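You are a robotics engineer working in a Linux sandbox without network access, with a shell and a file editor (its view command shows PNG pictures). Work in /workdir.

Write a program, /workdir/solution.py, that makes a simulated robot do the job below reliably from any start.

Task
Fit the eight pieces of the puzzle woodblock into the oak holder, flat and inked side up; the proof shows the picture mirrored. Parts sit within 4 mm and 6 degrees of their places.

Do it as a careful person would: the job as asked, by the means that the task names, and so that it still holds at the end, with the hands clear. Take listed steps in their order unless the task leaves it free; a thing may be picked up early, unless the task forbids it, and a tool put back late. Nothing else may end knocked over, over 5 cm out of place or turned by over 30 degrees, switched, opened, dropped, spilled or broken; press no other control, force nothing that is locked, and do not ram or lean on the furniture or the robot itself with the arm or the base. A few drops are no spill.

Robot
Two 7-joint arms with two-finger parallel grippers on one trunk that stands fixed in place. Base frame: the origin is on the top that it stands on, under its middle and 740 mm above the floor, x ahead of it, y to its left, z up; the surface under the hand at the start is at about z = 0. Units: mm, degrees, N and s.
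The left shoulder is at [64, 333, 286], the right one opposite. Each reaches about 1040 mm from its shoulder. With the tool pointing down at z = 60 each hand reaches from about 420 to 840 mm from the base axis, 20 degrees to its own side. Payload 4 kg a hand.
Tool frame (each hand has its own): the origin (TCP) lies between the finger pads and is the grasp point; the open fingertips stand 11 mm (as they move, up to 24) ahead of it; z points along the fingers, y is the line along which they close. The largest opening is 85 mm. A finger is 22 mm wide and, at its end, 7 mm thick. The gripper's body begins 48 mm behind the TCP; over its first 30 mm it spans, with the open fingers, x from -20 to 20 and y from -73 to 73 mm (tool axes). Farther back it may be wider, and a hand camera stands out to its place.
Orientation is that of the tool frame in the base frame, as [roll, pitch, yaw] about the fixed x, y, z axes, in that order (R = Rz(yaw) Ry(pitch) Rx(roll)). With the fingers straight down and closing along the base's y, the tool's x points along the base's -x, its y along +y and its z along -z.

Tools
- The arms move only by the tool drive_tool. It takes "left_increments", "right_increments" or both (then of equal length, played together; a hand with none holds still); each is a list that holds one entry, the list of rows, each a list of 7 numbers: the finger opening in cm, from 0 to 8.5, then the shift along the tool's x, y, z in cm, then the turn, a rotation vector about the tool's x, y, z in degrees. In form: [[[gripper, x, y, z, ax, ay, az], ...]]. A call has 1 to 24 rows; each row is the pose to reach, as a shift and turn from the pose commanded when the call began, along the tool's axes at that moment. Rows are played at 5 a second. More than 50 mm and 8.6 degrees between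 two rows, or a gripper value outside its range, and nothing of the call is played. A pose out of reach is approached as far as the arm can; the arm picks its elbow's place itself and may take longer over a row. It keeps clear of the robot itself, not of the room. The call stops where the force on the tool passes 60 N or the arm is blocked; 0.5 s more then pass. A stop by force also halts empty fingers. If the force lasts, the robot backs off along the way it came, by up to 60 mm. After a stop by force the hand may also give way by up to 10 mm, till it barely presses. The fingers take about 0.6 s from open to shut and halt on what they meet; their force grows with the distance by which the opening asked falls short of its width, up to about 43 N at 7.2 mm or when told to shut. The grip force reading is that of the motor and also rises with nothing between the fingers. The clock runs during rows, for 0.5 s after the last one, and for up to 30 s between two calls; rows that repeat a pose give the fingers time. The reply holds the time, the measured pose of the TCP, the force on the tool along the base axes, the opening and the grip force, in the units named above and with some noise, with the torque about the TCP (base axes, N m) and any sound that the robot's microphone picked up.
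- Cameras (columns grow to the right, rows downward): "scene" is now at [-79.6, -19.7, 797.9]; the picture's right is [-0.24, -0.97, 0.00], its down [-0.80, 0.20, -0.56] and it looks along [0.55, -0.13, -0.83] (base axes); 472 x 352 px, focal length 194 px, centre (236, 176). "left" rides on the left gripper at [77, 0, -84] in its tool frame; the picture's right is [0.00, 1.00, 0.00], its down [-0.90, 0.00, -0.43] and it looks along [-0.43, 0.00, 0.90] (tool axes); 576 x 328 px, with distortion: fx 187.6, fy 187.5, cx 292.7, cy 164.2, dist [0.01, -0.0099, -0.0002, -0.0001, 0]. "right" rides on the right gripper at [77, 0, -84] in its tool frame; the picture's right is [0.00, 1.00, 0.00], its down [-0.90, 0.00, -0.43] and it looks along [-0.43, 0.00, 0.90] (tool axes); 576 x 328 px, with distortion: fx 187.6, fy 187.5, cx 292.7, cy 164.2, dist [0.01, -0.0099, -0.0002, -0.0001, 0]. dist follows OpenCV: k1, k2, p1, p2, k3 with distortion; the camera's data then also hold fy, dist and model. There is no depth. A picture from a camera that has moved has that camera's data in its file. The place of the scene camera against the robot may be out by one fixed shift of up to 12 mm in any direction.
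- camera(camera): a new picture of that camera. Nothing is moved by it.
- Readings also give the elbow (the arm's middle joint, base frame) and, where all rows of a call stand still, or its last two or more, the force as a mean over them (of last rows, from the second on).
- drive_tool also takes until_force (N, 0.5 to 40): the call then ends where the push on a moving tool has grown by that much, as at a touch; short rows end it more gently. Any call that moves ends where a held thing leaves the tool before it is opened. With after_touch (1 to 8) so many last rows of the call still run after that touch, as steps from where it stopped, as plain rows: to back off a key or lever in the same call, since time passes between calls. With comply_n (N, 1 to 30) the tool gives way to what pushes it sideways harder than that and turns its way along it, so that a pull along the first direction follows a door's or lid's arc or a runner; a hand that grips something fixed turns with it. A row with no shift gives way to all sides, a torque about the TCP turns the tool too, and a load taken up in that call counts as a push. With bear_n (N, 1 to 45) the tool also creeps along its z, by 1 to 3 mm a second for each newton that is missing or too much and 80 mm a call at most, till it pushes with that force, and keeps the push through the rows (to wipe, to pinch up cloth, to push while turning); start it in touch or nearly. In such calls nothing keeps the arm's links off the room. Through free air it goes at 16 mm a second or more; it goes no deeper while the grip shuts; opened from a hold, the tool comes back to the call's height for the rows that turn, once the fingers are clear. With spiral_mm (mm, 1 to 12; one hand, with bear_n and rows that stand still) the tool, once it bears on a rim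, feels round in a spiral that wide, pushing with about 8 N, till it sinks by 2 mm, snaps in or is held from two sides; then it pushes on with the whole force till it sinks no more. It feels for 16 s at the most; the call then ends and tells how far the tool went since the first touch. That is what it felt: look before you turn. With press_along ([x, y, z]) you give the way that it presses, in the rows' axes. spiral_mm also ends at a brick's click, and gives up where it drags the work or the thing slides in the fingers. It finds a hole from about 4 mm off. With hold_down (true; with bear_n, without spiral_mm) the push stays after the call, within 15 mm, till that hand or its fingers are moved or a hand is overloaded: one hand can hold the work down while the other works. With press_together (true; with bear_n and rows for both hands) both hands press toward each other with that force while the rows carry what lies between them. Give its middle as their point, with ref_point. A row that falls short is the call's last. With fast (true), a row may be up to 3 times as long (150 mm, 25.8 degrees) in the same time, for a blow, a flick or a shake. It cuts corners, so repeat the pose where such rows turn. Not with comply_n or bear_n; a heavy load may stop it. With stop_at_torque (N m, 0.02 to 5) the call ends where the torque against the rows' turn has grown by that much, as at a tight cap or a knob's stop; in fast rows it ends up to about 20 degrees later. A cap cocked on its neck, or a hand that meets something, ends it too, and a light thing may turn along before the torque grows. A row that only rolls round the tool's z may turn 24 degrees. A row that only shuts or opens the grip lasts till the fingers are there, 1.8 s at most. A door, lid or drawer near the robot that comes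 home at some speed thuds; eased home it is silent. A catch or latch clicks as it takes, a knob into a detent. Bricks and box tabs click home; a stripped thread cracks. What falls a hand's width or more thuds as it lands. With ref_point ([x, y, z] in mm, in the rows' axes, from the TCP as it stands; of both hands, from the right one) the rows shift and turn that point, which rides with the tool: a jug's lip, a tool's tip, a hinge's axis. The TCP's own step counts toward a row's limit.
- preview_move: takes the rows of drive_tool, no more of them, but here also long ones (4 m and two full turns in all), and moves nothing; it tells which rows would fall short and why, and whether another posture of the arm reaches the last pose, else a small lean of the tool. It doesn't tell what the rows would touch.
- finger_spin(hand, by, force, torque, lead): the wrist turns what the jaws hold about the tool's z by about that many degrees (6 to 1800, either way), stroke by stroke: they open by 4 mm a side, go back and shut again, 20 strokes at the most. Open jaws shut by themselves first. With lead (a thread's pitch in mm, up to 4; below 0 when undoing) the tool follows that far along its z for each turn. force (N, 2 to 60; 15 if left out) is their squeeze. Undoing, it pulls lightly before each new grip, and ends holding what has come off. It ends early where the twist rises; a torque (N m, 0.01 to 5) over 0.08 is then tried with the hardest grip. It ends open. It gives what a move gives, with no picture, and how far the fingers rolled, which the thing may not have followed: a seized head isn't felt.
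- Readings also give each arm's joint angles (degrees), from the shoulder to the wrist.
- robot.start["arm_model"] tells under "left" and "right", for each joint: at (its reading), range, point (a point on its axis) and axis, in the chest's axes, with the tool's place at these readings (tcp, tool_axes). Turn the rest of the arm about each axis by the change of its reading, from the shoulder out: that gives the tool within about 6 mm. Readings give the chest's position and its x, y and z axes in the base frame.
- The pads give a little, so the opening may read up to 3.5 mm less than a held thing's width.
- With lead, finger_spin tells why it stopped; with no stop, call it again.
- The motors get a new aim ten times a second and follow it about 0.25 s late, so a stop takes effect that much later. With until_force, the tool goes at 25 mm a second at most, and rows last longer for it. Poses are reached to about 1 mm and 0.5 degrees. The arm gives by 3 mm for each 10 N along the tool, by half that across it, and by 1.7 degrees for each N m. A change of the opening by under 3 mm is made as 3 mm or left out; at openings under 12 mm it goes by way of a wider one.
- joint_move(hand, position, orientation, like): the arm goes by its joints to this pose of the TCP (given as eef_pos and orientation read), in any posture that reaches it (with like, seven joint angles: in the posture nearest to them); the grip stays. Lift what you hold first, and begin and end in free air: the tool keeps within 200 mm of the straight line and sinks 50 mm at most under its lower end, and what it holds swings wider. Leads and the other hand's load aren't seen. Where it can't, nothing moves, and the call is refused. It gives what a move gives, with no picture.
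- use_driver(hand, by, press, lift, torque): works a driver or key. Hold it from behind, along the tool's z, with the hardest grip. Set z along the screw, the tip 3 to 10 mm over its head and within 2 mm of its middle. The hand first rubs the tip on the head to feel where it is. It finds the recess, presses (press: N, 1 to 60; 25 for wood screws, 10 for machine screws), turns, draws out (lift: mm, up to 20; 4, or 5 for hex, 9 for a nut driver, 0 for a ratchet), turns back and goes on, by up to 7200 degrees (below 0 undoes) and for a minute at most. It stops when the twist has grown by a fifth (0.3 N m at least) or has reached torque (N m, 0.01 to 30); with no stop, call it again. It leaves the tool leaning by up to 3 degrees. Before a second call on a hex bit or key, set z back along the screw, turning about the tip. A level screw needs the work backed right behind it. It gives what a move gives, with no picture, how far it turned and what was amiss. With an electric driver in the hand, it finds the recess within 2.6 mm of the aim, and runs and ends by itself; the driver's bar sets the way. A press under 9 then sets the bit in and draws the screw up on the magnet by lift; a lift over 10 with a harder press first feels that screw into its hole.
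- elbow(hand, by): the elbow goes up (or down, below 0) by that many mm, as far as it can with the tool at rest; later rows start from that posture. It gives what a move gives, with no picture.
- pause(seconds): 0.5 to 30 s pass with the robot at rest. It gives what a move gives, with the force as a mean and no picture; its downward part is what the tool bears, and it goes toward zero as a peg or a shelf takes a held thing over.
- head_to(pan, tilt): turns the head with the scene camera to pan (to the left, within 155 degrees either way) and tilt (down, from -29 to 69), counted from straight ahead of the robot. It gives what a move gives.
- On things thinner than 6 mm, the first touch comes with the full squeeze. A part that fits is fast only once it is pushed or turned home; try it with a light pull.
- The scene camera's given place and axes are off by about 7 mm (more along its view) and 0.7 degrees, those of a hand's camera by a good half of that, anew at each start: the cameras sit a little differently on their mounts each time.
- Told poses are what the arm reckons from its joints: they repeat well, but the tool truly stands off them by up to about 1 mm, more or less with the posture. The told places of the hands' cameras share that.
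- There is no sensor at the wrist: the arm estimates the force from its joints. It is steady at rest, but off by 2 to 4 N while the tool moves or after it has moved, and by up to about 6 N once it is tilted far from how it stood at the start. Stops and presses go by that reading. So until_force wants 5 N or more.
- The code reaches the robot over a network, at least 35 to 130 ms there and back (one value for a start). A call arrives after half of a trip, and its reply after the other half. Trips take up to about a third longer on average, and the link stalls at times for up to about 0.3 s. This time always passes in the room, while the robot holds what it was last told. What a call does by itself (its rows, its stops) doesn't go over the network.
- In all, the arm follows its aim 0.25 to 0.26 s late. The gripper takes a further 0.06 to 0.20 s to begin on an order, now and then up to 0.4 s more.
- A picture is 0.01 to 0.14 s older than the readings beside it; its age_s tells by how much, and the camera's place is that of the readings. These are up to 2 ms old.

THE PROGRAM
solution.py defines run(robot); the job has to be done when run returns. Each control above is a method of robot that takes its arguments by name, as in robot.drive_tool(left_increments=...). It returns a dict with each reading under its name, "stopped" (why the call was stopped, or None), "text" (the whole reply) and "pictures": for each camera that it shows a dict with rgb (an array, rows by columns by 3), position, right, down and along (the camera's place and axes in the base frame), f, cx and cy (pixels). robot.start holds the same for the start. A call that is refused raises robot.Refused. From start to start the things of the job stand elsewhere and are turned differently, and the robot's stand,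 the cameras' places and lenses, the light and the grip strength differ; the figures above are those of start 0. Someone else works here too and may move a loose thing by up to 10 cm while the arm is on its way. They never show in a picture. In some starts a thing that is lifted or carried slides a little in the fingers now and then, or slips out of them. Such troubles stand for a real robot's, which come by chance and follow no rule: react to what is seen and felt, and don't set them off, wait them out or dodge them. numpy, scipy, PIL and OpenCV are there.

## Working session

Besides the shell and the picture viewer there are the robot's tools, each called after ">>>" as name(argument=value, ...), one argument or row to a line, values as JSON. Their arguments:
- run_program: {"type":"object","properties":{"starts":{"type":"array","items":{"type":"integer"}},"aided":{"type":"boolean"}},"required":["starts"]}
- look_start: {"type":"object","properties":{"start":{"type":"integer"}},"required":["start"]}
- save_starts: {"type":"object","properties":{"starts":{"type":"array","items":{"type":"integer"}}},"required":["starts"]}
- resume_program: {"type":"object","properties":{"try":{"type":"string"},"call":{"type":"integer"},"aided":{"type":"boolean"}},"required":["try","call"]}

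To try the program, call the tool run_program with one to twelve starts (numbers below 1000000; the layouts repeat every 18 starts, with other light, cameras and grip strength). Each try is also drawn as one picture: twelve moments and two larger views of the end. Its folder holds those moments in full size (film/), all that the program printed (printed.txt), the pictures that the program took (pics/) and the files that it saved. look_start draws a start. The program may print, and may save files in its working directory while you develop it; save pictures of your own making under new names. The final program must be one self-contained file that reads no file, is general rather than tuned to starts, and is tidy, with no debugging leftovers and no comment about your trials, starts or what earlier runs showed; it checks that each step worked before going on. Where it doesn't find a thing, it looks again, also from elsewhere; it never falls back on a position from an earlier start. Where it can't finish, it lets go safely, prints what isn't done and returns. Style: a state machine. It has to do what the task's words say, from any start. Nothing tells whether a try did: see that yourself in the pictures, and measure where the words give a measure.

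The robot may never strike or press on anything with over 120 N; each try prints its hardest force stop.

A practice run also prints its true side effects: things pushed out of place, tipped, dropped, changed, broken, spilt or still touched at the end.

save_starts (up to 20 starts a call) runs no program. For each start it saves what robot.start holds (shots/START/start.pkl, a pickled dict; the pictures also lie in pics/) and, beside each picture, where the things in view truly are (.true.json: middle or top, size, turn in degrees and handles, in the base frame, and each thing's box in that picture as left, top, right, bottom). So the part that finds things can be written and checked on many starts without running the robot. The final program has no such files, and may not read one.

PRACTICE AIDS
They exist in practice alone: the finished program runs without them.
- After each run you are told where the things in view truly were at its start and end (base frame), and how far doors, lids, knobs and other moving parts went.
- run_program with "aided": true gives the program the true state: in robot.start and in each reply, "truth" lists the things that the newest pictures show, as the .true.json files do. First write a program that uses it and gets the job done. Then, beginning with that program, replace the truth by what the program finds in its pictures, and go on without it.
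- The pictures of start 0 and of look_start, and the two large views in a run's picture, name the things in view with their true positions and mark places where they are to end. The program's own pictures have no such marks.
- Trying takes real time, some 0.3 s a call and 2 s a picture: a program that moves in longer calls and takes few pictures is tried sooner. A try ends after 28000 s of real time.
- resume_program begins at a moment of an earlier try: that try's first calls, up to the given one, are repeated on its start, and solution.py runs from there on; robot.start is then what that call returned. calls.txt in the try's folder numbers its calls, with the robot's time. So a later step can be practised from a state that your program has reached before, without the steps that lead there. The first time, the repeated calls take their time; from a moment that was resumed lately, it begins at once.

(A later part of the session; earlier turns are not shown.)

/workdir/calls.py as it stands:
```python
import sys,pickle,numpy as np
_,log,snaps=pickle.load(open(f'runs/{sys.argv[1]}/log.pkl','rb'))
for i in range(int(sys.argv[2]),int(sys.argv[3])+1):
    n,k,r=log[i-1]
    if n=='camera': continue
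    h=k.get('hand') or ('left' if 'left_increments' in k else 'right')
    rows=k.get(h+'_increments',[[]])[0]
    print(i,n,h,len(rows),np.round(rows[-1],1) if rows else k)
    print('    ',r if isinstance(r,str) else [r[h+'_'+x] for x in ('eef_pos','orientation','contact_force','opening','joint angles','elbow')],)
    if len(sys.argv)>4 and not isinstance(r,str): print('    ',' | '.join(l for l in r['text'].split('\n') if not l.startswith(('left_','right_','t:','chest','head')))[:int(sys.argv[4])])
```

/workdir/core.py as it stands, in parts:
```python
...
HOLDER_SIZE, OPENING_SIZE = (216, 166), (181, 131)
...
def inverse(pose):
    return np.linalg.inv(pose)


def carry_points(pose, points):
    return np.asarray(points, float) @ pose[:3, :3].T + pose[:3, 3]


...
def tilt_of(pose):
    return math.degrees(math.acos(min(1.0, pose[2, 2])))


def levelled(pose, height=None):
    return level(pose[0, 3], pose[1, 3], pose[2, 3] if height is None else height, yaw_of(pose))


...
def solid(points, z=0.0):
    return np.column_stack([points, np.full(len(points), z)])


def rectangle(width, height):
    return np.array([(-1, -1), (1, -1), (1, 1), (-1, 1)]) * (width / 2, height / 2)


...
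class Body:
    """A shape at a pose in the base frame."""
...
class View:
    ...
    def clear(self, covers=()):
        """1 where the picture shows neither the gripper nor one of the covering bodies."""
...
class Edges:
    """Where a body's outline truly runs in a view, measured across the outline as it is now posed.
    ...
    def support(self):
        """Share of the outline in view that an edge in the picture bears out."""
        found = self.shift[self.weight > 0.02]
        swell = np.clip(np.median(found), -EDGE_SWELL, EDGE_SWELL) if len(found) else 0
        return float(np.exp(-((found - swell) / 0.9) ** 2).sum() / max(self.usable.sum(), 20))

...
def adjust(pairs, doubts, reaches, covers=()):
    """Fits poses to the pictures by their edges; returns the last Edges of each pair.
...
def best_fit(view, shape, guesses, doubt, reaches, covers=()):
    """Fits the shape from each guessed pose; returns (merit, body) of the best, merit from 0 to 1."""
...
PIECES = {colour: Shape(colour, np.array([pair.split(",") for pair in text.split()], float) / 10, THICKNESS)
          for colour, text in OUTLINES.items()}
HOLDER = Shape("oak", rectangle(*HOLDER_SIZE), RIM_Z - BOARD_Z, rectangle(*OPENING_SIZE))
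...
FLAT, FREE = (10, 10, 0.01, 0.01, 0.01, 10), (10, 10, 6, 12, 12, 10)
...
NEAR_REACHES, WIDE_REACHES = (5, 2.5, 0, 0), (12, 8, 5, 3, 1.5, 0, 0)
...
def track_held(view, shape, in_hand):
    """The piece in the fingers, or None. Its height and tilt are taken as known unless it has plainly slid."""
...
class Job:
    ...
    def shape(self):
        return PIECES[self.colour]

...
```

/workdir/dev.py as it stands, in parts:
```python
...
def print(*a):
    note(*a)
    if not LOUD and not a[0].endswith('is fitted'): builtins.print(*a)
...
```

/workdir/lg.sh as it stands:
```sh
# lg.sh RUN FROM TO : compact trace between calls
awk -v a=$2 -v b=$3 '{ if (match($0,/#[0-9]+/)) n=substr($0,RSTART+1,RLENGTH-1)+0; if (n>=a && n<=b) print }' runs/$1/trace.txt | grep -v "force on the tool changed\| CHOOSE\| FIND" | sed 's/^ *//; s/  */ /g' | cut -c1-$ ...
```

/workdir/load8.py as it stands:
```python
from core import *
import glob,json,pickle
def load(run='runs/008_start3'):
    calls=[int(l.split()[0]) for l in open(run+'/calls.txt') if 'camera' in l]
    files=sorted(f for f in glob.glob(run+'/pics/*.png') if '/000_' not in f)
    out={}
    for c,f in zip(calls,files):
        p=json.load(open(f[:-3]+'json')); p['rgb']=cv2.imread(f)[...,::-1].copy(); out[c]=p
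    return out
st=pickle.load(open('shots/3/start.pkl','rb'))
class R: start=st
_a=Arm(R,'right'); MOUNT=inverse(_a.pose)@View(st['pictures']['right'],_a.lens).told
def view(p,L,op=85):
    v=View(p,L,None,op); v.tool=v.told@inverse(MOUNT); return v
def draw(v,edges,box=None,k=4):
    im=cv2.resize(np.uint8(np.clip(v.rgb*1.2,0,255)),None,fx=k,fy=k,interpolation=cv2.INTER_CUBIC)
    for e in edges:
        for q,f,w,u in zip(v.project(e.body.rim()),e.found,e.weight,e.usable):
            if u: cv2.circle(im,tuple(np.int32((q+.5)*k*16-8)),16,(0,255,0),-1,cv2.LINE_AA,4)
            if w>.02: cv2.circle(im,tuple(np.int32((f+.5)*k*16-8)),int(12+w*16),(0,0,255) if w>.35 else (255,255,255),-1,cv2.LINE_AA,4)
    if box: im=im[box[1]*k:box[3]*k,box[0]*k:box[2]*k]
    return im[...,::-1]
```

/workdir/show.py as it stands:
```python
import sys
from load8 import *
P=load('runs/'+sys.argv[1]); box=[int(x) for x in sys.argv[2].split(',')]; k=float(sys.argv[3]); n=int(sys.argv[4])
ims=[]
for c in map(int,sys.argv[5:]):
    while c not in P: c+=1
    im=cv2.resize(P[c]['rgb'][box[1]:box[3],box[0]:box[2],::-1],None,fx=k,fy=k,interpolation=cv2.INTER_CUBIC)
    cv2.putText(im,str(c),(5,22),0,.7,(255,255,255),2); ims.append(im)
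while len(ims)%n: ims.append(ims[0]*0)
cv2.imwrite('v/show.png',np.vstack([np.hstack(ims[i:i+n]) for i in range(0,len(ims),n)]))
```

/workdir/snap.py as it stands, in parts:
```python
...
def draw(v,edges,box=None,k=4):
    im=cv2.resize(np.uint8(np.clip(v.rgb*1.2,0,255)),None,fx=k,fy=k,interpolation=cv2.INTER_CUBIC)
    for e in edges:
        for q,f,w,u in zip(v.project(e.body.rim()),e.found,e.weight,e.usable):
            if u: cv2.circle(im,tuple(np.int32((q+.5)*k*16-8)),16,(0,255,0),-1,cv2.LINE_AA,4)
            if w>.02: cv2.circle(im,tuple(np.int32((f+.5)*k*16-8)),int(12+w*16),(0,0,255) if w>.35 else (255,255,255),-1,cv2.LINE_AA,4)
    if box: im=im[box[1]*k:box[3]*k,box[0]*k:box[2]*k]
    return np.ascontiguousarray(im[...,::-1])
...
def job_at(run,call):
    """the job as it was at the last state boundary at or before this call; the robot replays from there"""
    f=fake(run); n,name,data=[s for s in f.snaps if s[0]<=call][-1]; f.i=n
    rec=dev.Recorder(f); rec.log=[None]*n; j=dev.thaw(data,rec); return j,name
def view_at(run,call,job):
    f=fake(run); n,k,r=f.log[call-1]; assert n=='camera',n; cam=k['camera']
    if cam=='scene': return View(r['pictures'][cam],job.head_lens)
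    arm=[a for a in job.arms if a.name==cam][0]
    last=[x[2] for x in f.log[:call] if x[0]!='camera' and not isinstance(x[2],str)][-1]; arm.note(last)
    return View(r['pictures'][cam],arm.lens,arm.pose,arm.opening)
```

```bash
cd /workdir && python calls.py 014_start28 253 256 400; python calls.py 014_start32 158 168 400 | cut -c1-400
```

```text
253 drive_tool right 19 [  8.5 -61.   12.9 -23.4  -0.   -0.  115.2]
     [[422.4, -499.3, 349.8], [179.9, -0.1, -25.3], [-1.2, 0.1, 0.9], 85.1, [9.5, 14.0, 45.5, 86.1, -9.9, 84.0, 10.9], [165.9, -319.9, 693.0]]
     right joints allow a turn about the tool's z of: [230.0, -170.0]
254 drive_tool left 23 [  5.2 -56.   63.8  25.9  -1.4   1.1  67.8]
     [[296.7, -287.2, 94.5], [179.5, -2.1, -32.7], [-0.8, 0.9, 0.4], 51.5, [72.0, 57.4, 6.9, 52.8, -5.4, 68.0, -33.6], [174.9, -6.0, 512.0]]
     left joints allow a turn about the tool's z of: [230.0, -160.0]
255 drive_tool left 2 [ 5.2  1.9  3.8  0.5 -0.   0.   1. ]
     [[292.7, -328.7, 91.1], [179.3, -2.2, -33.7], [-0.1, 0.9, 0.9], 51.5, [72.7, 64.3, 6.9, 38.1, -5.6, 75.6, -34.9], [178.0, -31.1, 467.0]]
     left joints allow a turn about the tool's z of: [220.0, -150.0]
256 drive_tool left 3 [ 5.2  0.   0.   0.  -0.   0.  -0. ]
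     [[292.7, -328.6, 90.8], [179.3, -2.2, -33.6], [-0.2, 1.0, 0.6], 51.5, [72.7, 64.3, 6.9, 38.2, -5.6, 75.5, -34.9], [178.1, -31.0, 467.8]]
     left joints allow a turn about the tool's z of: [220.0, -150.0]
158 drive_tool left 3 [ 0.   0.   0.   2.1  0.  -0.   0. ]
     [[329.4, 157.6, 64.7], [179.8, 0.4, 59.5], [1.6, -1.5, 1.1], 0.0, [51.6, 28.2, 26.0, 129.7, -28.0, 27.1, -62.6], [189.9, 176.1, 654.8]]
     left joints allow a turn about the tool's z of: [340.0, -160.0]
159 drive_tool left 8 [ 0.   0.  -0.   1.4  0.  -0.  -0. ]
     [[329.8, 157.1, 56.1], [179.8, 0.4, 59.6], [2.1, 1.4, -0.4], 0.0, [50.4, 29.5, 24.5, 130.0, -29.4, 25.5, -61.4], [197.8, 172.0, 650.8]]
     left joints allow a turn about the tool's z of: [340.0, -160.0] | stopped in row 8 (left hand): the force on the tool changed by as much as was asked; the commanded pose now lies on the row's line, as far along as the tool got
160 drive_tool left 3 [0.  0.  0.  0.3 0.  0.  0. ]
     [[329.8, 157.0, 55.9], [179.8, 0.3, 59.6], [0.4, 2.1, 8.5], 0.0, [50.6, 29.5, 24.5, 130.1, -29.4, 25.4, -61.6], [197.8, 172.0, 650.8]]
     left joints allow a turn about the tool's z of: [340.0, -160.0]
161 drive_tool left 6 [ 0.   0.6  0.7  0.   0.  -0.   0.1]
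     [[339.4, 158.1, 55.9], [179.7, 0.4, 59.5], [0.8, 0.8, 7.8], 0.0, [49.4, 30.0, 24.6, 128.8, -29.2, 26.1, -60.8], [203.0, 172.1, 649.1]]
     left joints allow a turn about the tool's z of: [340.0, -160.0]
162 drive_tool left 3 [ 0.   0.2 -0.1  0.   0.   0.  -0. ]
     [[339.2, 159.2, 55.8], [179.5, 0.5, 59.4], [1.6, -1.5, 7.8], 0.0, [48.9, 29.9, 24.2, 129.0, -29.4, 25.8, -60.2], [204.1, 174.0, 648.8]]
     left joints allow a turn about the tool's z of: [340.0, -160.0]
163 drive_tool left 3 [ 0.   0.2  0.3  0.   0.   0.  -0. ]
     [[339.8, 159.2, 56.2], [179.9, 0.6, 59.4], [-2.9, -1.1, 9.0], 0.0, [48.8, 30.1, 24.4, 128.5, -29.1, 26.6, -60.3], [205.0, 173.1, 649.1]]
     left joints allow a turn about the tool's z of: [340.0, -160.0]
164 drive_tool left 3 [ 0.   0.  -0.  -1.2  0.   0.  -0. ]
     [[342.0, 161.0, 65.3], [179.8, 0.4, 59.5], [0.7, 0.8, 1.9], 0.0, [49.8, 28.8, 26.0, 128.1, -27.6, 28.2, -61.5], [196.9, 176.9, 653.0]]
     left joints allow a turn about the tool's z of: [340.0, -160.0]
165 drive_tool left 5 [ 8.5 -1.  -0.9 -5.1  0.   0.  -0.1]
     [[328.9, 158.5, 116.0], [179.6, 0.6, 59.6], [1.2, -0.6, 0.5], 84.8, [57.5, 20.6, 32.6, 127.1, -19.6, 36.6, -70.3], [146.9, 206.0, 678.2]]
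     left joints allow a turn about the tool's z of: [350.0, -160.0]
167 drive_tool left 5 [ 8.5 -4.  -7.9 -3.1 -0.  -0.  27.6]
     [[240.6, 163.8, 146.8], [179.4, 0.1, 31.6], [2.3, -1.0, -0.1], 84.8, [67.4, 6.6, 28.1, 136.1, -5.6, 37.7, -66.6], [84.9, 285.0, 703.1]]
     left joints allow a turn about the tool's z of: [250.0, -200.0]
```

```bash
cd /workdir && grep -n "PICK teal" runs/014_start26/trace.txt | head -1;  awk '/PICK teal/{f=1} f' runs/014_start26/trace.txt | grep -v "force on the tool changed\| CHOOSE\| FIND" | sed 's/^ *//; s/  */ /g' | cut -c1-200; echo; awk '/purple is fitted/{f=1} f' runs/014_start33/trace.txt | grep -v "force on the tool changed\| CHOOSE\| FIND" | sed 's/^ *//; s/  */ /g' | cut -c1-200
```

```text
180:#227 t=289 PICK teal right
#227 t=289 PICK teal right
#227 best_grasp cost 1.1 right lean 0 roll 0 w 23.7 at [-2. 1.42] fits True twist -68
#229 observe teal(322.6 -5.1 27.0 yaw 162.3 tilt 0.0)
#231 feel left 0.0 z 44.6
#235 t=299 CARRY teal right
#237 t=306 INSERT teal right
#238 see_over_holder at [-1.83 1.29 -0.13] entry [-0.17 0.75 -0.13] clear -0.82 of 0.84 bottom 43.0..43.8 inhand [-0.3 0.9 0.7] [-0.2 -0.1 -0.1]
#240 see_over_holder at [-0.54 0.73 -0.21] entry [-0.16 0.71 -0.11] clear 0.47 of 0.85 bottom 34.6..35.5 inhand [-0.6 0.8 1. ] [-0.1 0.1 -0.1]
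#242 see_over_holder at [-1.59 -0.01 -0.28] entry [-0.17 0.55 -0.09] clear -0.58 of 0.83 bottom 36.5..37.0 inhand [-0.4 0.7 1.1] [-0.1 0.5 -0.1]
#244 see_over_holder at [-4.42 1.19 0.25] entry [-0.18 0.55 -0.16] clear -3.47 of 0.83 bottom 35.1..35.5 inhand [-0.4 0.9 1.2] [-0.1 0.5 -0.1]
#246 see_over_holder at [-6.34 0.27 -0.21] entry [-0.18 0.61 -0.16] clear -5.34 of 0.83 bottom 35.1..35.6 inhand [-0.3 0.7 1.4] [-0.2 0.4 -0.1]
#248 see_over_holder at [-3.79 0.95 -0.15] entry [-0.19 0.68 -0.09] clear -2.78 of 0.81 bottom 33.8..34.6 inhand [-0.4 0.8 1.6] [-0.2 0.5 -0. ]
#250 see_over_holder at [-1.45 0.18 -0.1 ] entry [-0.21 0.77 -0.11] clear -0.44 of 0.77 bottom 35.3..35.6 inhand [-0.2 1. 1.6] [-0.1 0.6 -0. ]
INSERT teal: the piece could not be lined up
#251 t=317 RECOVER teal right
#253 t=319 SET_ASIDE teal right
#255 feel left 12.1 z 45.1
#258 t=328 PICK teal right
#258 best_grasp cost 1.3 right lean 0 roll 0 w 23.7 at [-2. 1.42] fits True twist 108
#260 observe teal(444.7 -141.2 27.0 yaw -45.7 tilt 0.0)
#262 feel left 0.0 z 45.2
#266 t=335 CARRY teal right
#267 t=338 INSERT teal right
#268 see_over_holder at [-3.98 -0.61 0.22] entry [-0.24 0.87 -0.17] clear -3.01 of 0.73 bottom 43.6..43.8 inhand [-0.8 1.2 0.8] [-0.3 -0.4 -0.2]
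#270 see_over_holder at [-2.57 1.57 -0.25] entry [-0.22 0.84 -0.19] clear -1.56 of 0.79 bottom 35.6..37.4 inhand [-0.7 1. 1. ] [-0.3 0.1 -0.1]
#272 see_over_holder at [-2.08 0.53 -0.21] entry [-0.21 0.88 -0.2 ] clear -1.07 of 0.73 bottom 34.2..34.4 inhand [-0.7 0.8 1.3] [-0.3 0.1 -0.1]
#274 see_over_holder at [-2.95 0.83 -0.22] entry [-0.26 0.92 -0.2 ] clear -1.94 of 0.71 bottom 35.5..36.0 inhand [-0.4 1. 1.5] [-0.3 0.4 -0.1]
#276 see_over_holder at [-1.56 1.42 -0.22] entry [-0.23 0.91 -0.17] clear -0.55 of 0.70 bottom 33.8..34.6 inhand [-0.4 1. 1.8] [-0.3 0.2 -0.2]
#278 see_over_holder at [-0.75 0.67 -0.21] entry [-0.22 0.94 -0.2 ] clear 0.26 of 0.66 bottom 35.4..35.8 inhand [0. 0.5 1.9] [-0.3 0.6 -0.2]
#279 feel left 21.4 z 67.7
#280 see_over_holder at [-1.4 1.02 -0.18] entry [-0.21 0.95 -0.17] clear -0.40 of 0.64 bottom 32.6..34.5 inhand [-0.2 0.6 2. ] [-0.3 1. -0.3]
#282 see_over_holder at [-1.34 0.42 -0.23] entry [-0.27 0.96 -0.15] clear -0.33 of 0.59 bottom 39.2..41.6 inhand [0.1 0.7 2. ] [-0.3 1. -0.2]
#284 see_over_holder at [-0.86 1. -0.2 ] entry [-0.25 0.97 -0.14] clear 0.15 of 0.57 bottom 34.4..35.1 inhand [-0.1 0.6 2.1] [-0.3 1. -0.2]
#286 see_over_holder at [-0.85 1.02 -0.19] entry [-0.24 0.98 -0.15] clear 0.15 of 0.58 bottom 34.6..35.3 inhand [-0.1 0.9 2.2] [-0.3 1. -0.2]
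#288 see_over_holder at [ 0.43 1.42 -0.2 ] entry [-0.23 0.94 -0.11] clear 0.49 of 0.57 bottom 34.6..35.6 inhand [0.1 0.8 2.2] [-0.3 1.1 -0.2]
#289 feel left 22.1 z 67.5
#290 see_over_holder at [-1.36 1.64 -0.23] entry [-0.28 0.98 -0.15] clear -0.35 of 0.56 bottom 32.8..34.7 inhand [-0.1 1. 2.3] [-0.4 1.3 -0.2]
#292 see_over_holder at [ 0.47 0.72 -0.25] entry [-0.23 0.97 -0.08] clear -0.09 of 0.49 bottom 39.3..41.1 inhand [-0. 0.9 2.4] [-0.5 1.3 -0.2]
#294 see_over_holder at [-1.02 1.12 0.1 ] entry [-0.23 0.97 -0.08] clear -0.03 of 0.50 bottom 34.9..35.3 inhand [-0. 1.1 2.5] [-0.6 1.4 -0.2]
#296 see_over_holder at [-0.87 0.88 0.08] entry [-0.27 0.99 -0.11] clear 0.11 of 0.50 bottom 34.5..34.6 inhand [0.2 0.5 2.5] [-0.6 1.4 -0.2]
#297 feel left 22.0 z 67.5
#298 see_over_holder at [-0.4 1.44 0.1 ] entry [-0.29 1.01 -0.15] clear 0.07 of 0.53 bottom 32.7..35.2 inhand [0.4 0.7 2.3] [-0.7 1.9 -0.2]
#301 t=366 VERIFY teal right
#302 best_fit oak n1 r8 merit 0.44 (470.4 -343.8 23.1 yaw -45.4 tilt 0.1)
#302 best_fit teal n1 r8 merit 0.44 (437.3 -332.5 32.0 yaw -45.8 tilt 0.0)
#302 best_fit teal n1 r8 merit 0.46 (438.4 -333.9 33.4 yaw -45.7 tilt 7.4)
#302 best_fit teal n2 r12 merit 0.52 (450.5 -344.9 27.3 yaw -46.4 tilt 5.5)
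#302 see_in_holder none
#304 best_fit teal n1 r8 merit 0.61 (462.1 -363.2 32.0 yaw -46.2 tilt 0.0)
#304 see_in_holder [32.61 5.76 -0.32] z 41.0..49.7 felt False holder (445.5 -318.2 23.0 yaw -45.3 tilt 0.0)
VERIFY teal: the piece is not seated
#304 t=370 RECOVER teal right
#304 t=370 PICK teal right
#304 best_grasp cost 2.4 right lean 0 roll 0 w 23.7 at [-2. 1.42] fits True twist -59
#306 observe teal(464.4 -358.2 47.1 yaw -45.7 tilt 27.4)
#306 t=373 PICK teal right
#306 best_grasp cost 21.5 right lean 0 roll 12 w 23.7 at [-2. -3.55] fits False twist -59
#308 observe teal(464.4 -358.5 46.2 yaw -45.7 tilt 29.0)
#308 t=374 PICK teal right
#308 best_grasp cost 24.5 right lean 0 roll 12 w 29.4 at [-39. -6.74] fits False twist -63
#310 observe teal(463.1 -358.0 45.2 yaw -45.8 tilt 28.5)
#312 feel left 0.0 z 61.9
#316 t=382 SET_ASIDE teal right
#318 feel left 13.3 z 44.5
#319 feel left 12.9 z 44.5
#322 t=392 PICK teal right
#322 best_grasp cost 2.6 right lean 0 roll 0 w 23.7 at [-2. 1.42] fits True twist -55
#324 observe teal(550.3 -246.9 27.0 yaw -44.4 tilt 0.0)
#326 feel left 0.0 z 44.4
#330 t=398 CARRY teal right
#331 t=400 INSERT teal right
#332 see_over_holder at [-0.54 -0.28 -0.02] entry [-0.15 0.93 -0.03] clear 0.09 of 0.85 bottom 42.6..42.8 inhand [ 0.6 0.4 -0.4] [-0.2 0.3 -0.2]
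#334 see_over_holder at [-0.64 1.21 -0.04] entry [-0.15 0.8 -0.08] clear 0.36 of 0.86 bottom 35.7..36.4 inhand [ 0.1 0.6 -0.2] [-0.3 0.4 -0.2]
#336 see_over_holder at [-0.23 0.68 -0.09] entry [-0.17 0.77 -0.09] clear 0.77 of 0.83 bottom 34.6..35.1 inhand [0.4 0.3 0.1] [-0.4 0.5 -0.2]
#337 feel left 8.1 z 56.7
#338 see_over_holder at [-0.34 0.98 -0.01] entry [-0.15 0.83 -0.11] clear 0.66 of 0.85 bottom 19.8..19.9 inhand [0.4 0.3 0.2] [-0.5 0.7 -0.2]
#341 t=410 VERIFY teal right
#342 see_in_holder [-0.27 1.19 -0.24] z 32.0..32.0 felt False holder (445.6 -318.3 23.0 yaw -45.4 tilt 0.0)
#342 t=410 PRESS teal right
#345 feel left 5.4 z 56.4
#349 t=420 VERIFY teal right
#350 see_in_holder [-0.14 0.34 -0.41] z 32.0..32.0 felt True holder (445.6 -318.1 23.0 yaw -45.4 tilt 0.0)
teal is fitted
#350 t=420 INSPECT None right
#354 examine red 0.99 [-0.2 -0.1 0. ] blu 0.96 [ 0.2 -0.1 -0.1] pin 0.97 [ 0.2 0.3 -0. ] yel 0.97 [-0.3 0.6 0.3] ora 0.97 [0.3 0.5 0.1] gre 0.95 [ 0.8 0.4 -0.6] pur 0.98 [ 0.5 0.6 -0.2] tea 0.97 [-0.1
#354 t=425 FINISH None right
All eight pieces lie in the holder.

purple is fitted
#255 t=363 PRESS purple right
#258 feel left 4.7 z 55.7
#264 t=376 VERIFY purple right
#265 see_in_holder [-0.81 0.17 1.81] z 32.0..32.0 felt True holder (339.7 209.8 23.0 yaw -90.3 tilt 0.0)
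purple is fitted
#265 t=376 PRESS purple right
#268 feel left 4.7 z 55.7
#273 t=388 VERIFY purple right
#274 see_in_holder [-0.89 0.17 1.75] z 32.0..32.0 felt True holder (339.7 209.8 23.0 yaw -90.3 tilt 0.0)
purple is fitted
#274 t=388 PRESS blue right
#277 feel left 4.9 z 55.9
#283 t=401 VERIFY blue right
#284 see_in_holder [ 0.49 -0.1 -0.22] z 32.0..32.0 felt True holder (339.7 209.8 23.0 yaw -90.2 tilt 0.0)
blue is fitted
#284 t=401 PRESS red right
#287 feel left 0.0 z 55.8
#295 t=417 VERIFY red right
#296 see_in_holder [-0.45 0.87 0.12] z 32.0..32.0 felt False holder (339.3 210.2 23.0 yaw -90.3 tilt 0.0)
#296 t=417 PRESS red right
#299 feel left 4.8 z 55.8
#305 t=430 VERIFY red right
#306 see_in_holder [-0.42 0.36 0.12] z 32.0..32.0 felt True holder (339.3 209.8 23.0 yaw -90.2 tilt 0.0)
red is fitted
#306 t=430 PRESS blue right
#309 feel left 5.0 z 56.0
#315 t=442 VERIFY blue right
#316 see_in_holder [ 0.66 -0.08 -0.24] z 32.0..32.0 felt True holder (339.6 209.8 23.0 yaw -90.3 tilt 0.0)
blue is fitted
#316 t=442 PRESS blue right
#319 feel left 4.8 z 55.8
#325 t=455 VERIFY blue right
#326 see_in_holder [ 0.3 -0.15 -0.27] z 32.0..32.0 felt True holder (339.9 209.8 23.0 yaw -90.2 tilt 0.0)
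blue is fitted
#326 t=455 PICK teal right
#326 best_grasp cost 4.3 left lean 0 roll 0 w 23.7 at [-2. 1.42] fits True twist 73
#329 observe teal(462.1 449.9 27.0 yaw -90.1 tilt 0.0)
#331 feel left 0.0 z 44.2
#335 t=469 CARRY teal left
#337 t=473 INSERT teal left
#338 see_over_holder at [1.78 0.09 0.32] entry [-0.03 0.24 -0.44] clear -0.74 of 0.15 bottom 44.2..45.0 inhand [-1.2 0.2 1.1] [ 0.1 -0.5 -0.1]
INSERT teal: the pocket is too tight
#338 t=473 RECOVER teal left
#340 t=475 SET_ASIDE teal left
#343 feel left 12.3 z 43.9
#346 t=487 PICK teal left
#346 best_grasp cost 1.6 left lean 0 roll 0 w 23.7 at [-2. 1.42] fits True twist 43
#348 observe teal(335.8 64.1 27.0 yaw -179.5 tilt 0.0)
#350 feel left 0.0 z 44.7
#354 t=495 CARRY teal left
#355 t=499 INSERT teal left
#356 best_fit oak n1 r8 merit 0.68 (340.5 206.6 23.2 yaw -90.3 tilt 0.1)
#356 best_fit oak n1 r12 merit 0.33 (365.4 234.6 23.0 yaw 179.6 tilt 0.0)
#356 see_over_holder at [ 1.36 0.09 -0.3 ] entry [-0.06 0.22 -0.49] clear -0.39 of 0.18 bottom 44.0..46.1 inhand [0.7 0.2 0.5] [ 0.2 -0.3 -0.5]
INSERT teal: the pocket is too tight
#356 t=499 RECOVER teal left
#358 t=501 SET_ASIDE teal left
#360 feel left 11.8 z 44.8
#363 t=512 PICK teal left
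#363 best_grasp cost 1.7 left lean 0 roll 0 w 23.7 at [-2. 1.42] fits True twist 43
#365 observe teal(336.2 66.3 27.0 yaw 179.0 tilt 0.0)
#367 feel left 0.0 z 44.4
#371 t=521 CARRY teal left
#372 t=524 INSERT teal left
#373 see_over_holder at [-1.54 0.83 -0.37] entry [-0.04 0.21 -0.55] clear -0.53 of 0.20 bottom 43.9..45.1 inhand [0.5 0.3 0.8] [ 0.1 -0.3 -0.3]
#375 see_over_holder at [-0.15 -0.39 -0.41] entry [-0.06 0.17 -0.51] clear 0.59 of 0.24 bottom 35.0..35.3 inhand [0.9 0.2 1.1] [-0. -0.1 -0.3]
#376 feel left 9.6 z 55.9
#377 see_over_holder at [-0.85 0.02 -0.42] entry [-0.06 0.16 -0.5 ] clear 0.16 of 0.24 bottom 20.5..20.6 inhand [0.5 0.3 1.4] [-0. -0.2 -0.4]
#380 t=534 VERIFY teal left
#381 see_in_holder [-0.31 0.23 -0.43] z 32.0..32.0 felt False holder (340.3 209.9 23.0 yaw -90.3 tilt 0.0)
#381 t=534 PRESS teal left
#384 feel left 4.9 z 55.9
#388 t=544 VERIFY teal left
#389 see_in_holder [-0.11 -0.06 -0.37] z 32.0..32.0 felt True holder (340.4 209.8 23.0 yaw -90.3 tilt 0.0)
teal is fitted
#389 t=544 INSPECT None left
#393 examine pin 0.94 [ 0.4 0.3 -0. ] yel 0.96 [-0.6 0.6 0.3] ora 0.93 [ 0.2 0.8 -0.2] gre 0.89 [0. 0.5 0.3] pur 0.95 [-1. 0.1 1.6] red 0.98 [-0.3 0.1 -0.1] blu 0.96 [-0.2 -0.3 -0.5] tea 0.97 [ 0. -0.
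#393 t=549 FINISH None left
All eight pieces lie in the holder.
```

```bash
cd /workdir && python calls.py 014_start26 236 251 | cut -c1-200; python show.py 014_start26 0,0,576,328 1 2 238 242 246 250
```

```text
236 drive_tool right 22 [   0.    20.7   28.1    0.     0.6    0.3 -152.4]
     [[436.0, -337.8, 79.2], [179.7, -0.3, 134.6], [-0.2, 1.6, -0.9], 23.5, [-37.0, 41.4, -52.3, 116.6, 46.6, 45.5, 91.0], [275.0, -501.9, 604.9]]
237 elbow right 0 {'hand': 'right', 'by': 47.9458441674268}
     [[435.3, -336.9, 79.2], [179.7, -0.3, 134.5], [-0.5, 0.6, -2.0], 23.5, [-17.4, 31.4, -21.7, 117.4, 19.1, 34.5, 117.2], [265.0, -401.1, 646.1]]
239 drive_tool right 4 [ 0.  -0.2 -0.   0.8  0.2 -0.2  0. ]
     [[436.6, -338.5, 70.5], [-179.8, -0.2, 134.5], [0.8, 1.4, -0.1], 23.5, [-16.6, 32.6, -20.8, 117.4, 20.2, 33.7, 116.3], [274.0, -400.1, 640.9]]
241 drive_tool right 4 [ 0.  -0.  -0.   0.  -0.4 -0.3 -0.1]
     [[436.0, -339.4, 71.0], [179.6, 0.2, 134.5], [-0.1, 0.9, -1.0], 23.5, [-16.9, 32.3, -20.8, 118.1, 20.4, 32.7, 116.3], [270.9, -400.1, 643.0]]
243 drive_tool right 4 [ 0.  -0.1  0.1  0.2  0.2 -0.1 -0.2]
     [[438.3, -340.1, 69.5], [179.6, 0.2, 135.0], [-0.3, 1.2, -1.8], 23.5, [-17.0, 32.7, -20.9, 117.7, 20.6, 32.6, 116.6], [274.0, -400.9, 641.2]]
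245 drive_tool right 4 [ 0.  -0.4 -0.1  0.   0.2 -0.1  0.4]
     [[440.7, -343.4, 69.7], [-179.9, 0.2, 134.5], [-0.3, 0.1, -0.2], 23.5, [-16.8, 32.9, -20.5, 117.0, 20.7, 33.5, 116.4], [275.1, -401.1, 640.1]]
247 drive_tool right 4 [ 0.  -0.6  0.   0.  -0.3 -0.2 -0. ]
     [[445.3, -347.2, 68.6], [-179.9, 0.2, 134.5], [0.1, 0.7, -0.5], 23.5, [-17.3, 33.4, -20.6, 116.1, 20.8, 33.8, 116.9], [278.0, -404.1, 638.0]]
249 drive_tool right 4 [ 0.  -0.4 -0.  -0.1 -0.3 -0.2 -0.1]
     [[447.0, -350.3, 69.9], [179.6, 0.6, 134.5], [-0.2, 0.8, -0.5], 23.5, [-18.0, 33.2, -20.7, 116.4, 21.0, 33.1, 117.3], [275.2, -405.8, 638.9]]
251 drive_tool right 4 [ 0.  -0.1  0.1  0.   0.2  0.1  0. ]
     [[448.5, -350.6, 69.2], [179.6, 0.6, 134.5], [0.2, 0.6, -0.4], 23.5, [-18.0, 33.4, -20.7, 116.1, 21.1, 33.2, 117.3], [277.0, -407.3, 638.1]]
```

View /workdir/v/show.png

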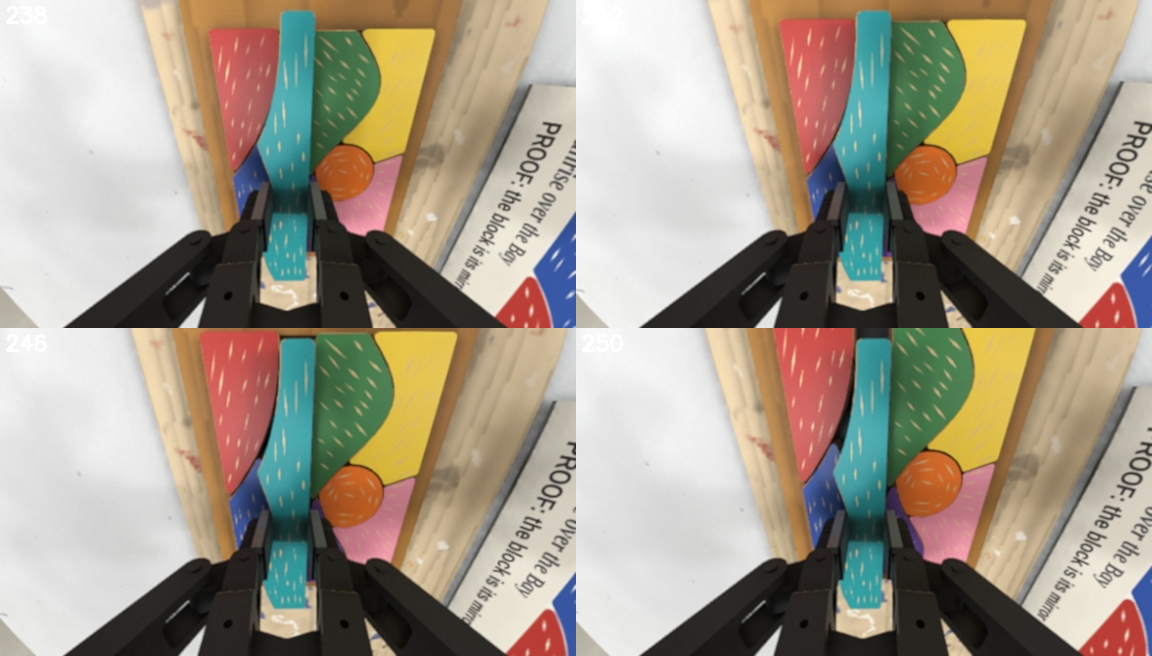

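```bash
cd /workdir && cat snap.py; cat > t_draw.py <<'E'
from snap import *
import sys
def drawblock(job,name,extra=()):
    w=job.work; S=6; im=np.full((150*S,200*S,3),255,np.uint8)
    def px(p): return np.int32(np.round((p[:,:2]*(1,-1)+(100,75))*S*16))
    cv2.polylines(im,[px(rectangle(*OPENING_SIZE))],True,(0,0,0),1,cv2.LINE_AA,4)
    cols=dict(red=(0,0,255),blue=(255,0,0),pink=(200,120,255),yellow=(0,200,220),orange=(0,120,255),green=(0,160,0),purple=(160,0,160),teal=(160,160,0))
    for c,b in w.fitted.items():
        cv2.polylines(im,[px(carry_points(inverse(w.holder.pose)@b.pose,solid(b.shape.outline)))],True,cols[c],1,cv2.LINE_AA,4)
        cv2.circle(im,tuple(px(carry_points(inverse(w.holder.pose),[b.place]))[0]//16),4,cols[c],-1)
    for c in extra:
        cv2.polylines(im,[px(PIECES[c].outline+PIECES[c].home)],True,cols[c],1,cv2.LINE_AA,4)
    cv2.imwrite(name,im)
if __name__=='__main__':
    j=job_at(sys.argv[1],int(sys.argv[2])); j=j[0] if isinstance(j,tuple) else j
    drawblock(j,'v/block.png',['teal'])
E
python t_draw.py 014_start33 326
```

```text
import dev,replay,pickle,numpy as np,cv2
from dev import *
def draw(v,edges,box=None,k=4):
    im=cv2.resize(np.uint8(np.clip(v.rgb*1.2,0,255)),None,fx=k,fy=k,interpolation=cv2.INTER_CUBIC)
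    for e in edges:
        for q,f,w,u in zip(v.project(e.body.rim()),e.found,e.weight,e.usable):
            if u: cv2.circle(im,tuple(np.int32((q+.5)*k*16-8)),16,(0,255,0),-1,cv2.LINE_AA,4)
            if w>.02: cv2.circle(im,tuple(np.int32((f+.5)*k*16-8)),int(12+w*16),(0,0,255) if w>.35 else (255,255,255),-1,cv2.LINE_AA,4)
    if box: im=im[box[1]*k:box[3]*k,box[0]*k:box[2]*k]
    return np.ascontiguousarray(im[...,::-1])
_F={}
def fake(run):
    if run not in _F: _F[run]=replay.Fake(replay.path(run))
    return _F[run]
def job_at(run,call):
    """the job as it was at the last state boundary at or before this call; the robot replays from there"""
    f=fake(run); n,name,data=[s for s in f.snaps if s[0]<=call][-1]; f.i=n
    rec=dev.Recorder(f); rec.log=[None]*n; j=dev.thaw(data,rec); return j,name
def view_at(run,call,job):
    f=fake(run); n,k,r=f.log[call-1]; assert n=='camera',n; cam=k['camera']
    if cam=='scene': return View(r['pictures'][cam],job.head_lens)
    arm=[a for a in job.arms if a.name==cam][0]
    last=[x[2] for x in f.log[:call] if x[0]!='camera' and not isinstance(x[2],str)][-1]; arm.note(last)
    return View(r['pictures'][cam],arm.lens,arm.pose,arm.opening)
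```

View /workdir/v/block.png

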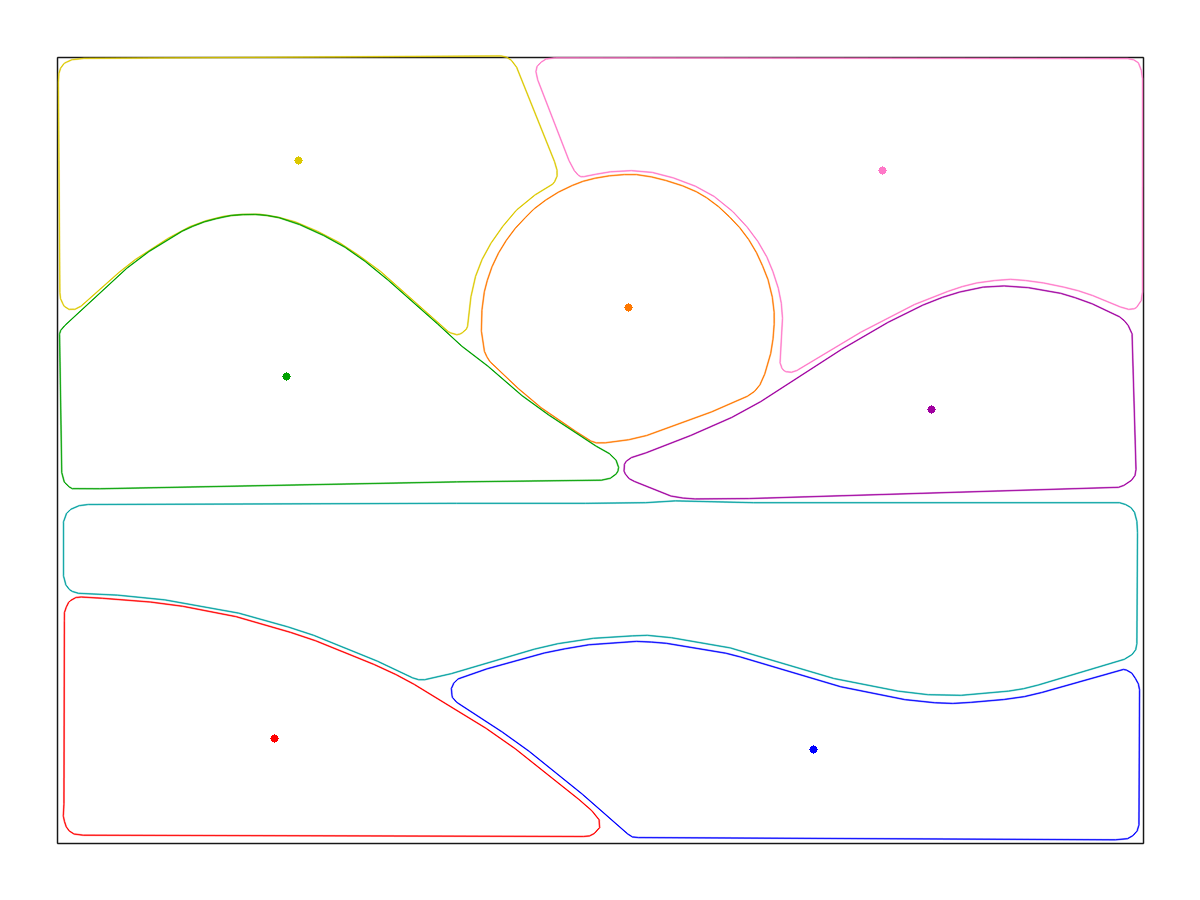

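```bash
cd /workdir && sh lg.sh 014_start30 0 110 200 | grep -v best_fit | head -60; grep -n -B12 -A3 "^INSERT pink" runs/014_start27/trace.txt | cut -c1-200
```

```text
#0 t=0 SURVEY None 
#12 observe teal(370.2 420.6 27.0 yaw 80.1 tilt 0.0) yellow(249.0 417.4 27.0 yaw 154.4 tilt 0.0) blue(158.6 42.6 27.0 yaw -14.2 tilt 0.0)
#12 observe teal(370.3 420.5 27.0 yaw 80.1 tilt 0.0) yellow(249.0 417.3 27.0 yaw 154.4 tilt 0.0) blue(157.2 41.0 24.6 yaw -15.0 tilt 1.3)
#12 calibrate left [-0.44 2.54 0.57] [-0.08 -0.16 -0.14] holder (239.9 210.0 23.0 yaw -90.0 tilt 0.0)
#14 observe blue(159.6 44.8 27.0 yaw -14.4 tilt 0.0) purple(249.3 -76.0 27.0 yaw 72.7 tilt 0.0) red(154.2 -86.5 27.7 yaw -68.4 tilt 2.7) pink(341.9 -14.7 27.0 yaw -127.3 tilt 0.0)
#14 t=30 PICK red left
#14 best_grasp cost 11.2 left lean 0 roll 0 w 39.5 at [-20. 3.66] fits False twist 10
#16 observe blue(159.4 45.6 27.0 yaw -14.5 tilt 0.0) purple(248.9 -75.4 27.0 yaw 72.9 tilt 0.0) red(154.6 -87.2 31.4 yaw -67.4 tilt 2.8) pink(341.4 -14.1 27.0 yaw -127.3 tilt 0.0)
#18 feel left 0.0 z 45.7
#22 t=40 SET_ASIDE red left
#24 feel left 14.0 z 45.7
#25 feel left 14.0 z 45.7
#26 feel left 14.0 z 45.7
#29 t=56 PICK red left
#29 best_grasp cost 8.7 right lean 0 roll 0 w 39.5 at [-20. 3.66] fits True twist 19
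#42 observe blue(157.1 43.5 27.0 yaw -14.6 tilt 0.0) purple(246.3 -77.3 27.0 yaw 72.3 tilt 0.0) red(188.8 -45.7 27.0 yaw -96.5 tilt 0.0)
#42 observe blue(157.0 43.6 27.0 yaw -14.7 tilt 0.0) purple(246.1 -76.8 28.2 yaw 72.3 tilt 2.4) red(188.7 -45.7 27.0 yaw -96.2 tilt 0.0)
#42 calibrate right [-5.77 5.12 -2.54] [0.03 0.03 0.16] holder (239.6 210.4 23.0 yaw -90.3 tilt 0.0)
#44 observe blue(159.9 44.0 26.0 yaw -14.7 tilt 2.6) red(191.2 -45.3 27.0 yaw -96.2 tilt 0.0) pink(341.3 -16.0 27.0 yaw -127.4 tilt 0.0)
#46 feel left 0.0 z 41.4
#50 t=92 CARRY red right
#52 t=97 INSERT red right
#53 see_over_holder at [0.13 2.5 0.04] entry [3.46 3.81 0.04] clear 1.05 of 4.38 bottom 42.9..43.3 inhand [1.2 1.1 0.8] [-0.2 -0.4 0.3]
#56 see_over_holder at [ 3.36 4.47 -0.3 ] entry [3.46 3.81 0.04] clear 4.21 of 4.38 bottom 34.6..35.2 inhand [1.6 1. 0.8] [-0.3 -0.5 0.1]
#57 feel left 0.0 z 46.1
#58 see_over_holder at [4.32 4.68 0.13] entry [3.46 3.81 0.04] clear 5.26 of 4.38 bottom 13.0..13.4 inhand [1.6 1. 0.8] [-0.3 -0.7 0. ]
#63 t=110 VERIFY red right
#64 see_in_holder [ 2.1 4.45 -0.16] z 32.0..32.0 felt False holder (239.4 209.8 23.0 yaw -90.3 tilt 0.0)
#64 t=110 PRESS red right
#69 feel left 4.2 z 55.2
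#75 t=126 VERIFY red right
#76 see_in_holder [-0.2 0.73 -0.47] z 32.0..32.0 felt True holder (239.3 209.8 23.0 yaw -90.3 tilt 0.0)
#76 t=126 PRESS red right
#79 feel left 0.0 z 55.2
#87 t=142 VERIFY red right
#88 see_in_holder [ 1.05 3.46 -0.1 ] z 32.0..32.0 felt False holder (239.4 210.0 23.0 yaw -90.3 tilt 0.0)
#88 t=142 PRESS red right
#91 feel left 4.4 z 55.4
#97 t=155 VERIFY red right
#98 see_in_holder [-0.18 1.16 -0.54] z 32.0..32.0 felt True holder (239.7 210.0 23.0 yaw -90.3 tilt 0.0)
red is fitted
#98 t=155 PICK blue right
#98 best_grasp cost 11.8 right lean 0 roll 0 w 23.8 at [22. -2.91] fits False twist -82
#100 observe purple(247.4 -77.1 27.0 yaw 72.7 tilt 0.0) blue(158.7 43.9 27.0 yaw -14.7 tilt 0.0)
#102 feel left 0.0 z 42.7
#106 t=165 SET_ASIDE blue right
#108 feel left 10.3 z 43.2
80-      #104 observe pink(390.3 32.2 27.0 yaw -37.4 tilt 0.0) purple(473.0 -109.6 27.0 yaw 158.0 tilt 0.0)
81-      #106 feel left 0.0 z 41.4
82-#110 t=159 CARRY pink left
83-#111 t=161 INSERT pink left
84-      #112 best_fit oak n1 r8 merit 0.78 (339.4 209.8 23.1 yaw -89.8 tilt 0.1)
85-      #112 see_over_holder at [-0.    0.4  -0.12] entry [-3.5  -3.84  0.03] clear 0.49 of 4.49 bottom 42.7..43.1 inhand [-2.2  0.   0.8] [-0.3  0.7  0.6]
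86-      #114 best_fit oak n1 r8 merit 0.76 (339.8 210.0 23.1 yaw -90.0 tilt 0.1)
87-      #114 see_over_holder at [-3.42 -3.24  0.01] entry [-3.5  -3.84  0.03] clear 4.25 of 4.49 bottom 35.1..35.6 inhand [-2.1  0.2  0.8] [-0.3  0.7  0.6]
88-      #115 stop: stopped in row 12 (left hand): the force on the tool changed by as much as was asked; the 
89-      #115 feel left 1.5 z 46.4
90-      #116 best_fit oak n1 r8 merit 0.61 (339.0 209.0 22.9 yaw -89.8 tilt 0.1)
91-      #116 best_fit oak n1 r12 merit 0.55 (338.8 209.7 23.0 yaw -89.7 tilt 0.1)
92:INSERT pink: the holder is not seen under the piece
93-#116 t=166 RECOVER pink left
94-#118 t=168 SET_ASIDE pink left
95-      #120 stop: stopped in row 12 (left hand): the force on the tool changed by as much as was asked; the 
```

```bash
cd /workdir && export OMP_NUM_THREADS=1; python calls.py 014_start30 78 80 400 | cut -c1-300; grep -n -B3 "^PRESS red" runs/014_start30/trace.txt | head -12 | cut -c1-200; git status 2>/dev/null | head -1; cat > t2.py <<'E'
from snap import *
j,_=job_at('014_start27',116); v=view_at('014_start27',116,j); w=j.work
b=track_held(v,j.shape,j.in_hand); h=Body(HOLDER,w.holder.pose)
e=adjust([(v,h)],{h:(10,10,.7,.3,.3,10)},(8,4,2,0),[b,*w.fitted.values()])
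print(e[0].support(),e[0].usable.sum()/HOLDER.smooth.sum()); a=draw(v,e,(100,0,480,270),3)
j,_=job_at('014_start30',16); v=view_at('014_start30',16,j); w=j.work
m,b=best_fit(v,PIECES['red'],[w.loose['red'].pose],FREE,NEAR_REACHES); print(m,b.place,tilt_of(b.pose))
m2,b2=best_fit(v,PIECES['red'],[levelled(b.pose,27)],FLAT,NEAR_REACHES); print(m2,b2.place)
c=draw(v,[Edges(v,b,v.clear())],(200,60,400,240),3); d=draw(v,[Edges(v,b2,v.clear())],(200,60,400,240),3)
cd=np.hstack([c,d]); cv2.imwrite('v/show.png',np.vstack([cv2.copyMakeBorder(a,0,0,0,60,0),cd]))
E
python t2.py
```

```text
78 drive_tool right 3 [ 0.   0.   0.   2.1  0.   0.  -0. ]
     [[191.8, 264.2, 65.0], [180.0, -0.2, 89.6], [-0.9, -0.6, 0.4], 0.0, [75.0, 53.7, -4.9, 67.4, 4.6, 58.9, 9.3], [153.1, -4.1, 535.1]]
     right joints allow a turn about the tool's z of: [220.0, -40.0]
79 drive_tool right 8 [ 0.   0.   0.   1.4 -0.  -0.  -0. ]
     [[191.7, 264.6, 55.2], [180.0, -0.1, 89.6], [-1.3, -2.4, 5.7], 0.0, [75.1, 54.5, -4.8, 67.6, 4.7, 58.0, 9.2], [153.9, -1.1, 530.1]]
     right joints allow a turn about the tool's z of: [220.0, -40.0]
80 drive_tool right 3 [ 0.   0.   0.   0.3 -0.  -0.  -0. ]
     [[191.7, 264.6, 55.2], [180.0, -0.1, 89.5], [-1.6, -4.6, 10.4], 0.0, [75.1, 54.5, -4.9, 67.6, 4.7, 58.0, 9.2], [153.9, -1.1, 530.1]]
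     right joints allow a turn about the tool's z of: [220.0, -40.0]
287-blue is fitted
288-#447 t=712 CHOOSE blue right
289-#447 t=712 PRESS red right
290:PRESS red: the piece can't be reached
291-#447 t=712 RECOVER red right
292-#447 t=712 CHOOSE red right
293-#447 t=712 PRESS red right
294:PRESS red: the piece can't be reached
295-#447 t=712 RECOVER red right
296-#447 t=712 CHOOSE red right
297-#447 t=712 PRESS red right
298:PRESS red: the piece can't be reached
0.6059851337679856 0.26127819548872183
0.9739733014787947 [154.58 -87.18  31.41] 2.7561633705676205
0.9596176147460938 [153.92 -86.27  27.  ]
```

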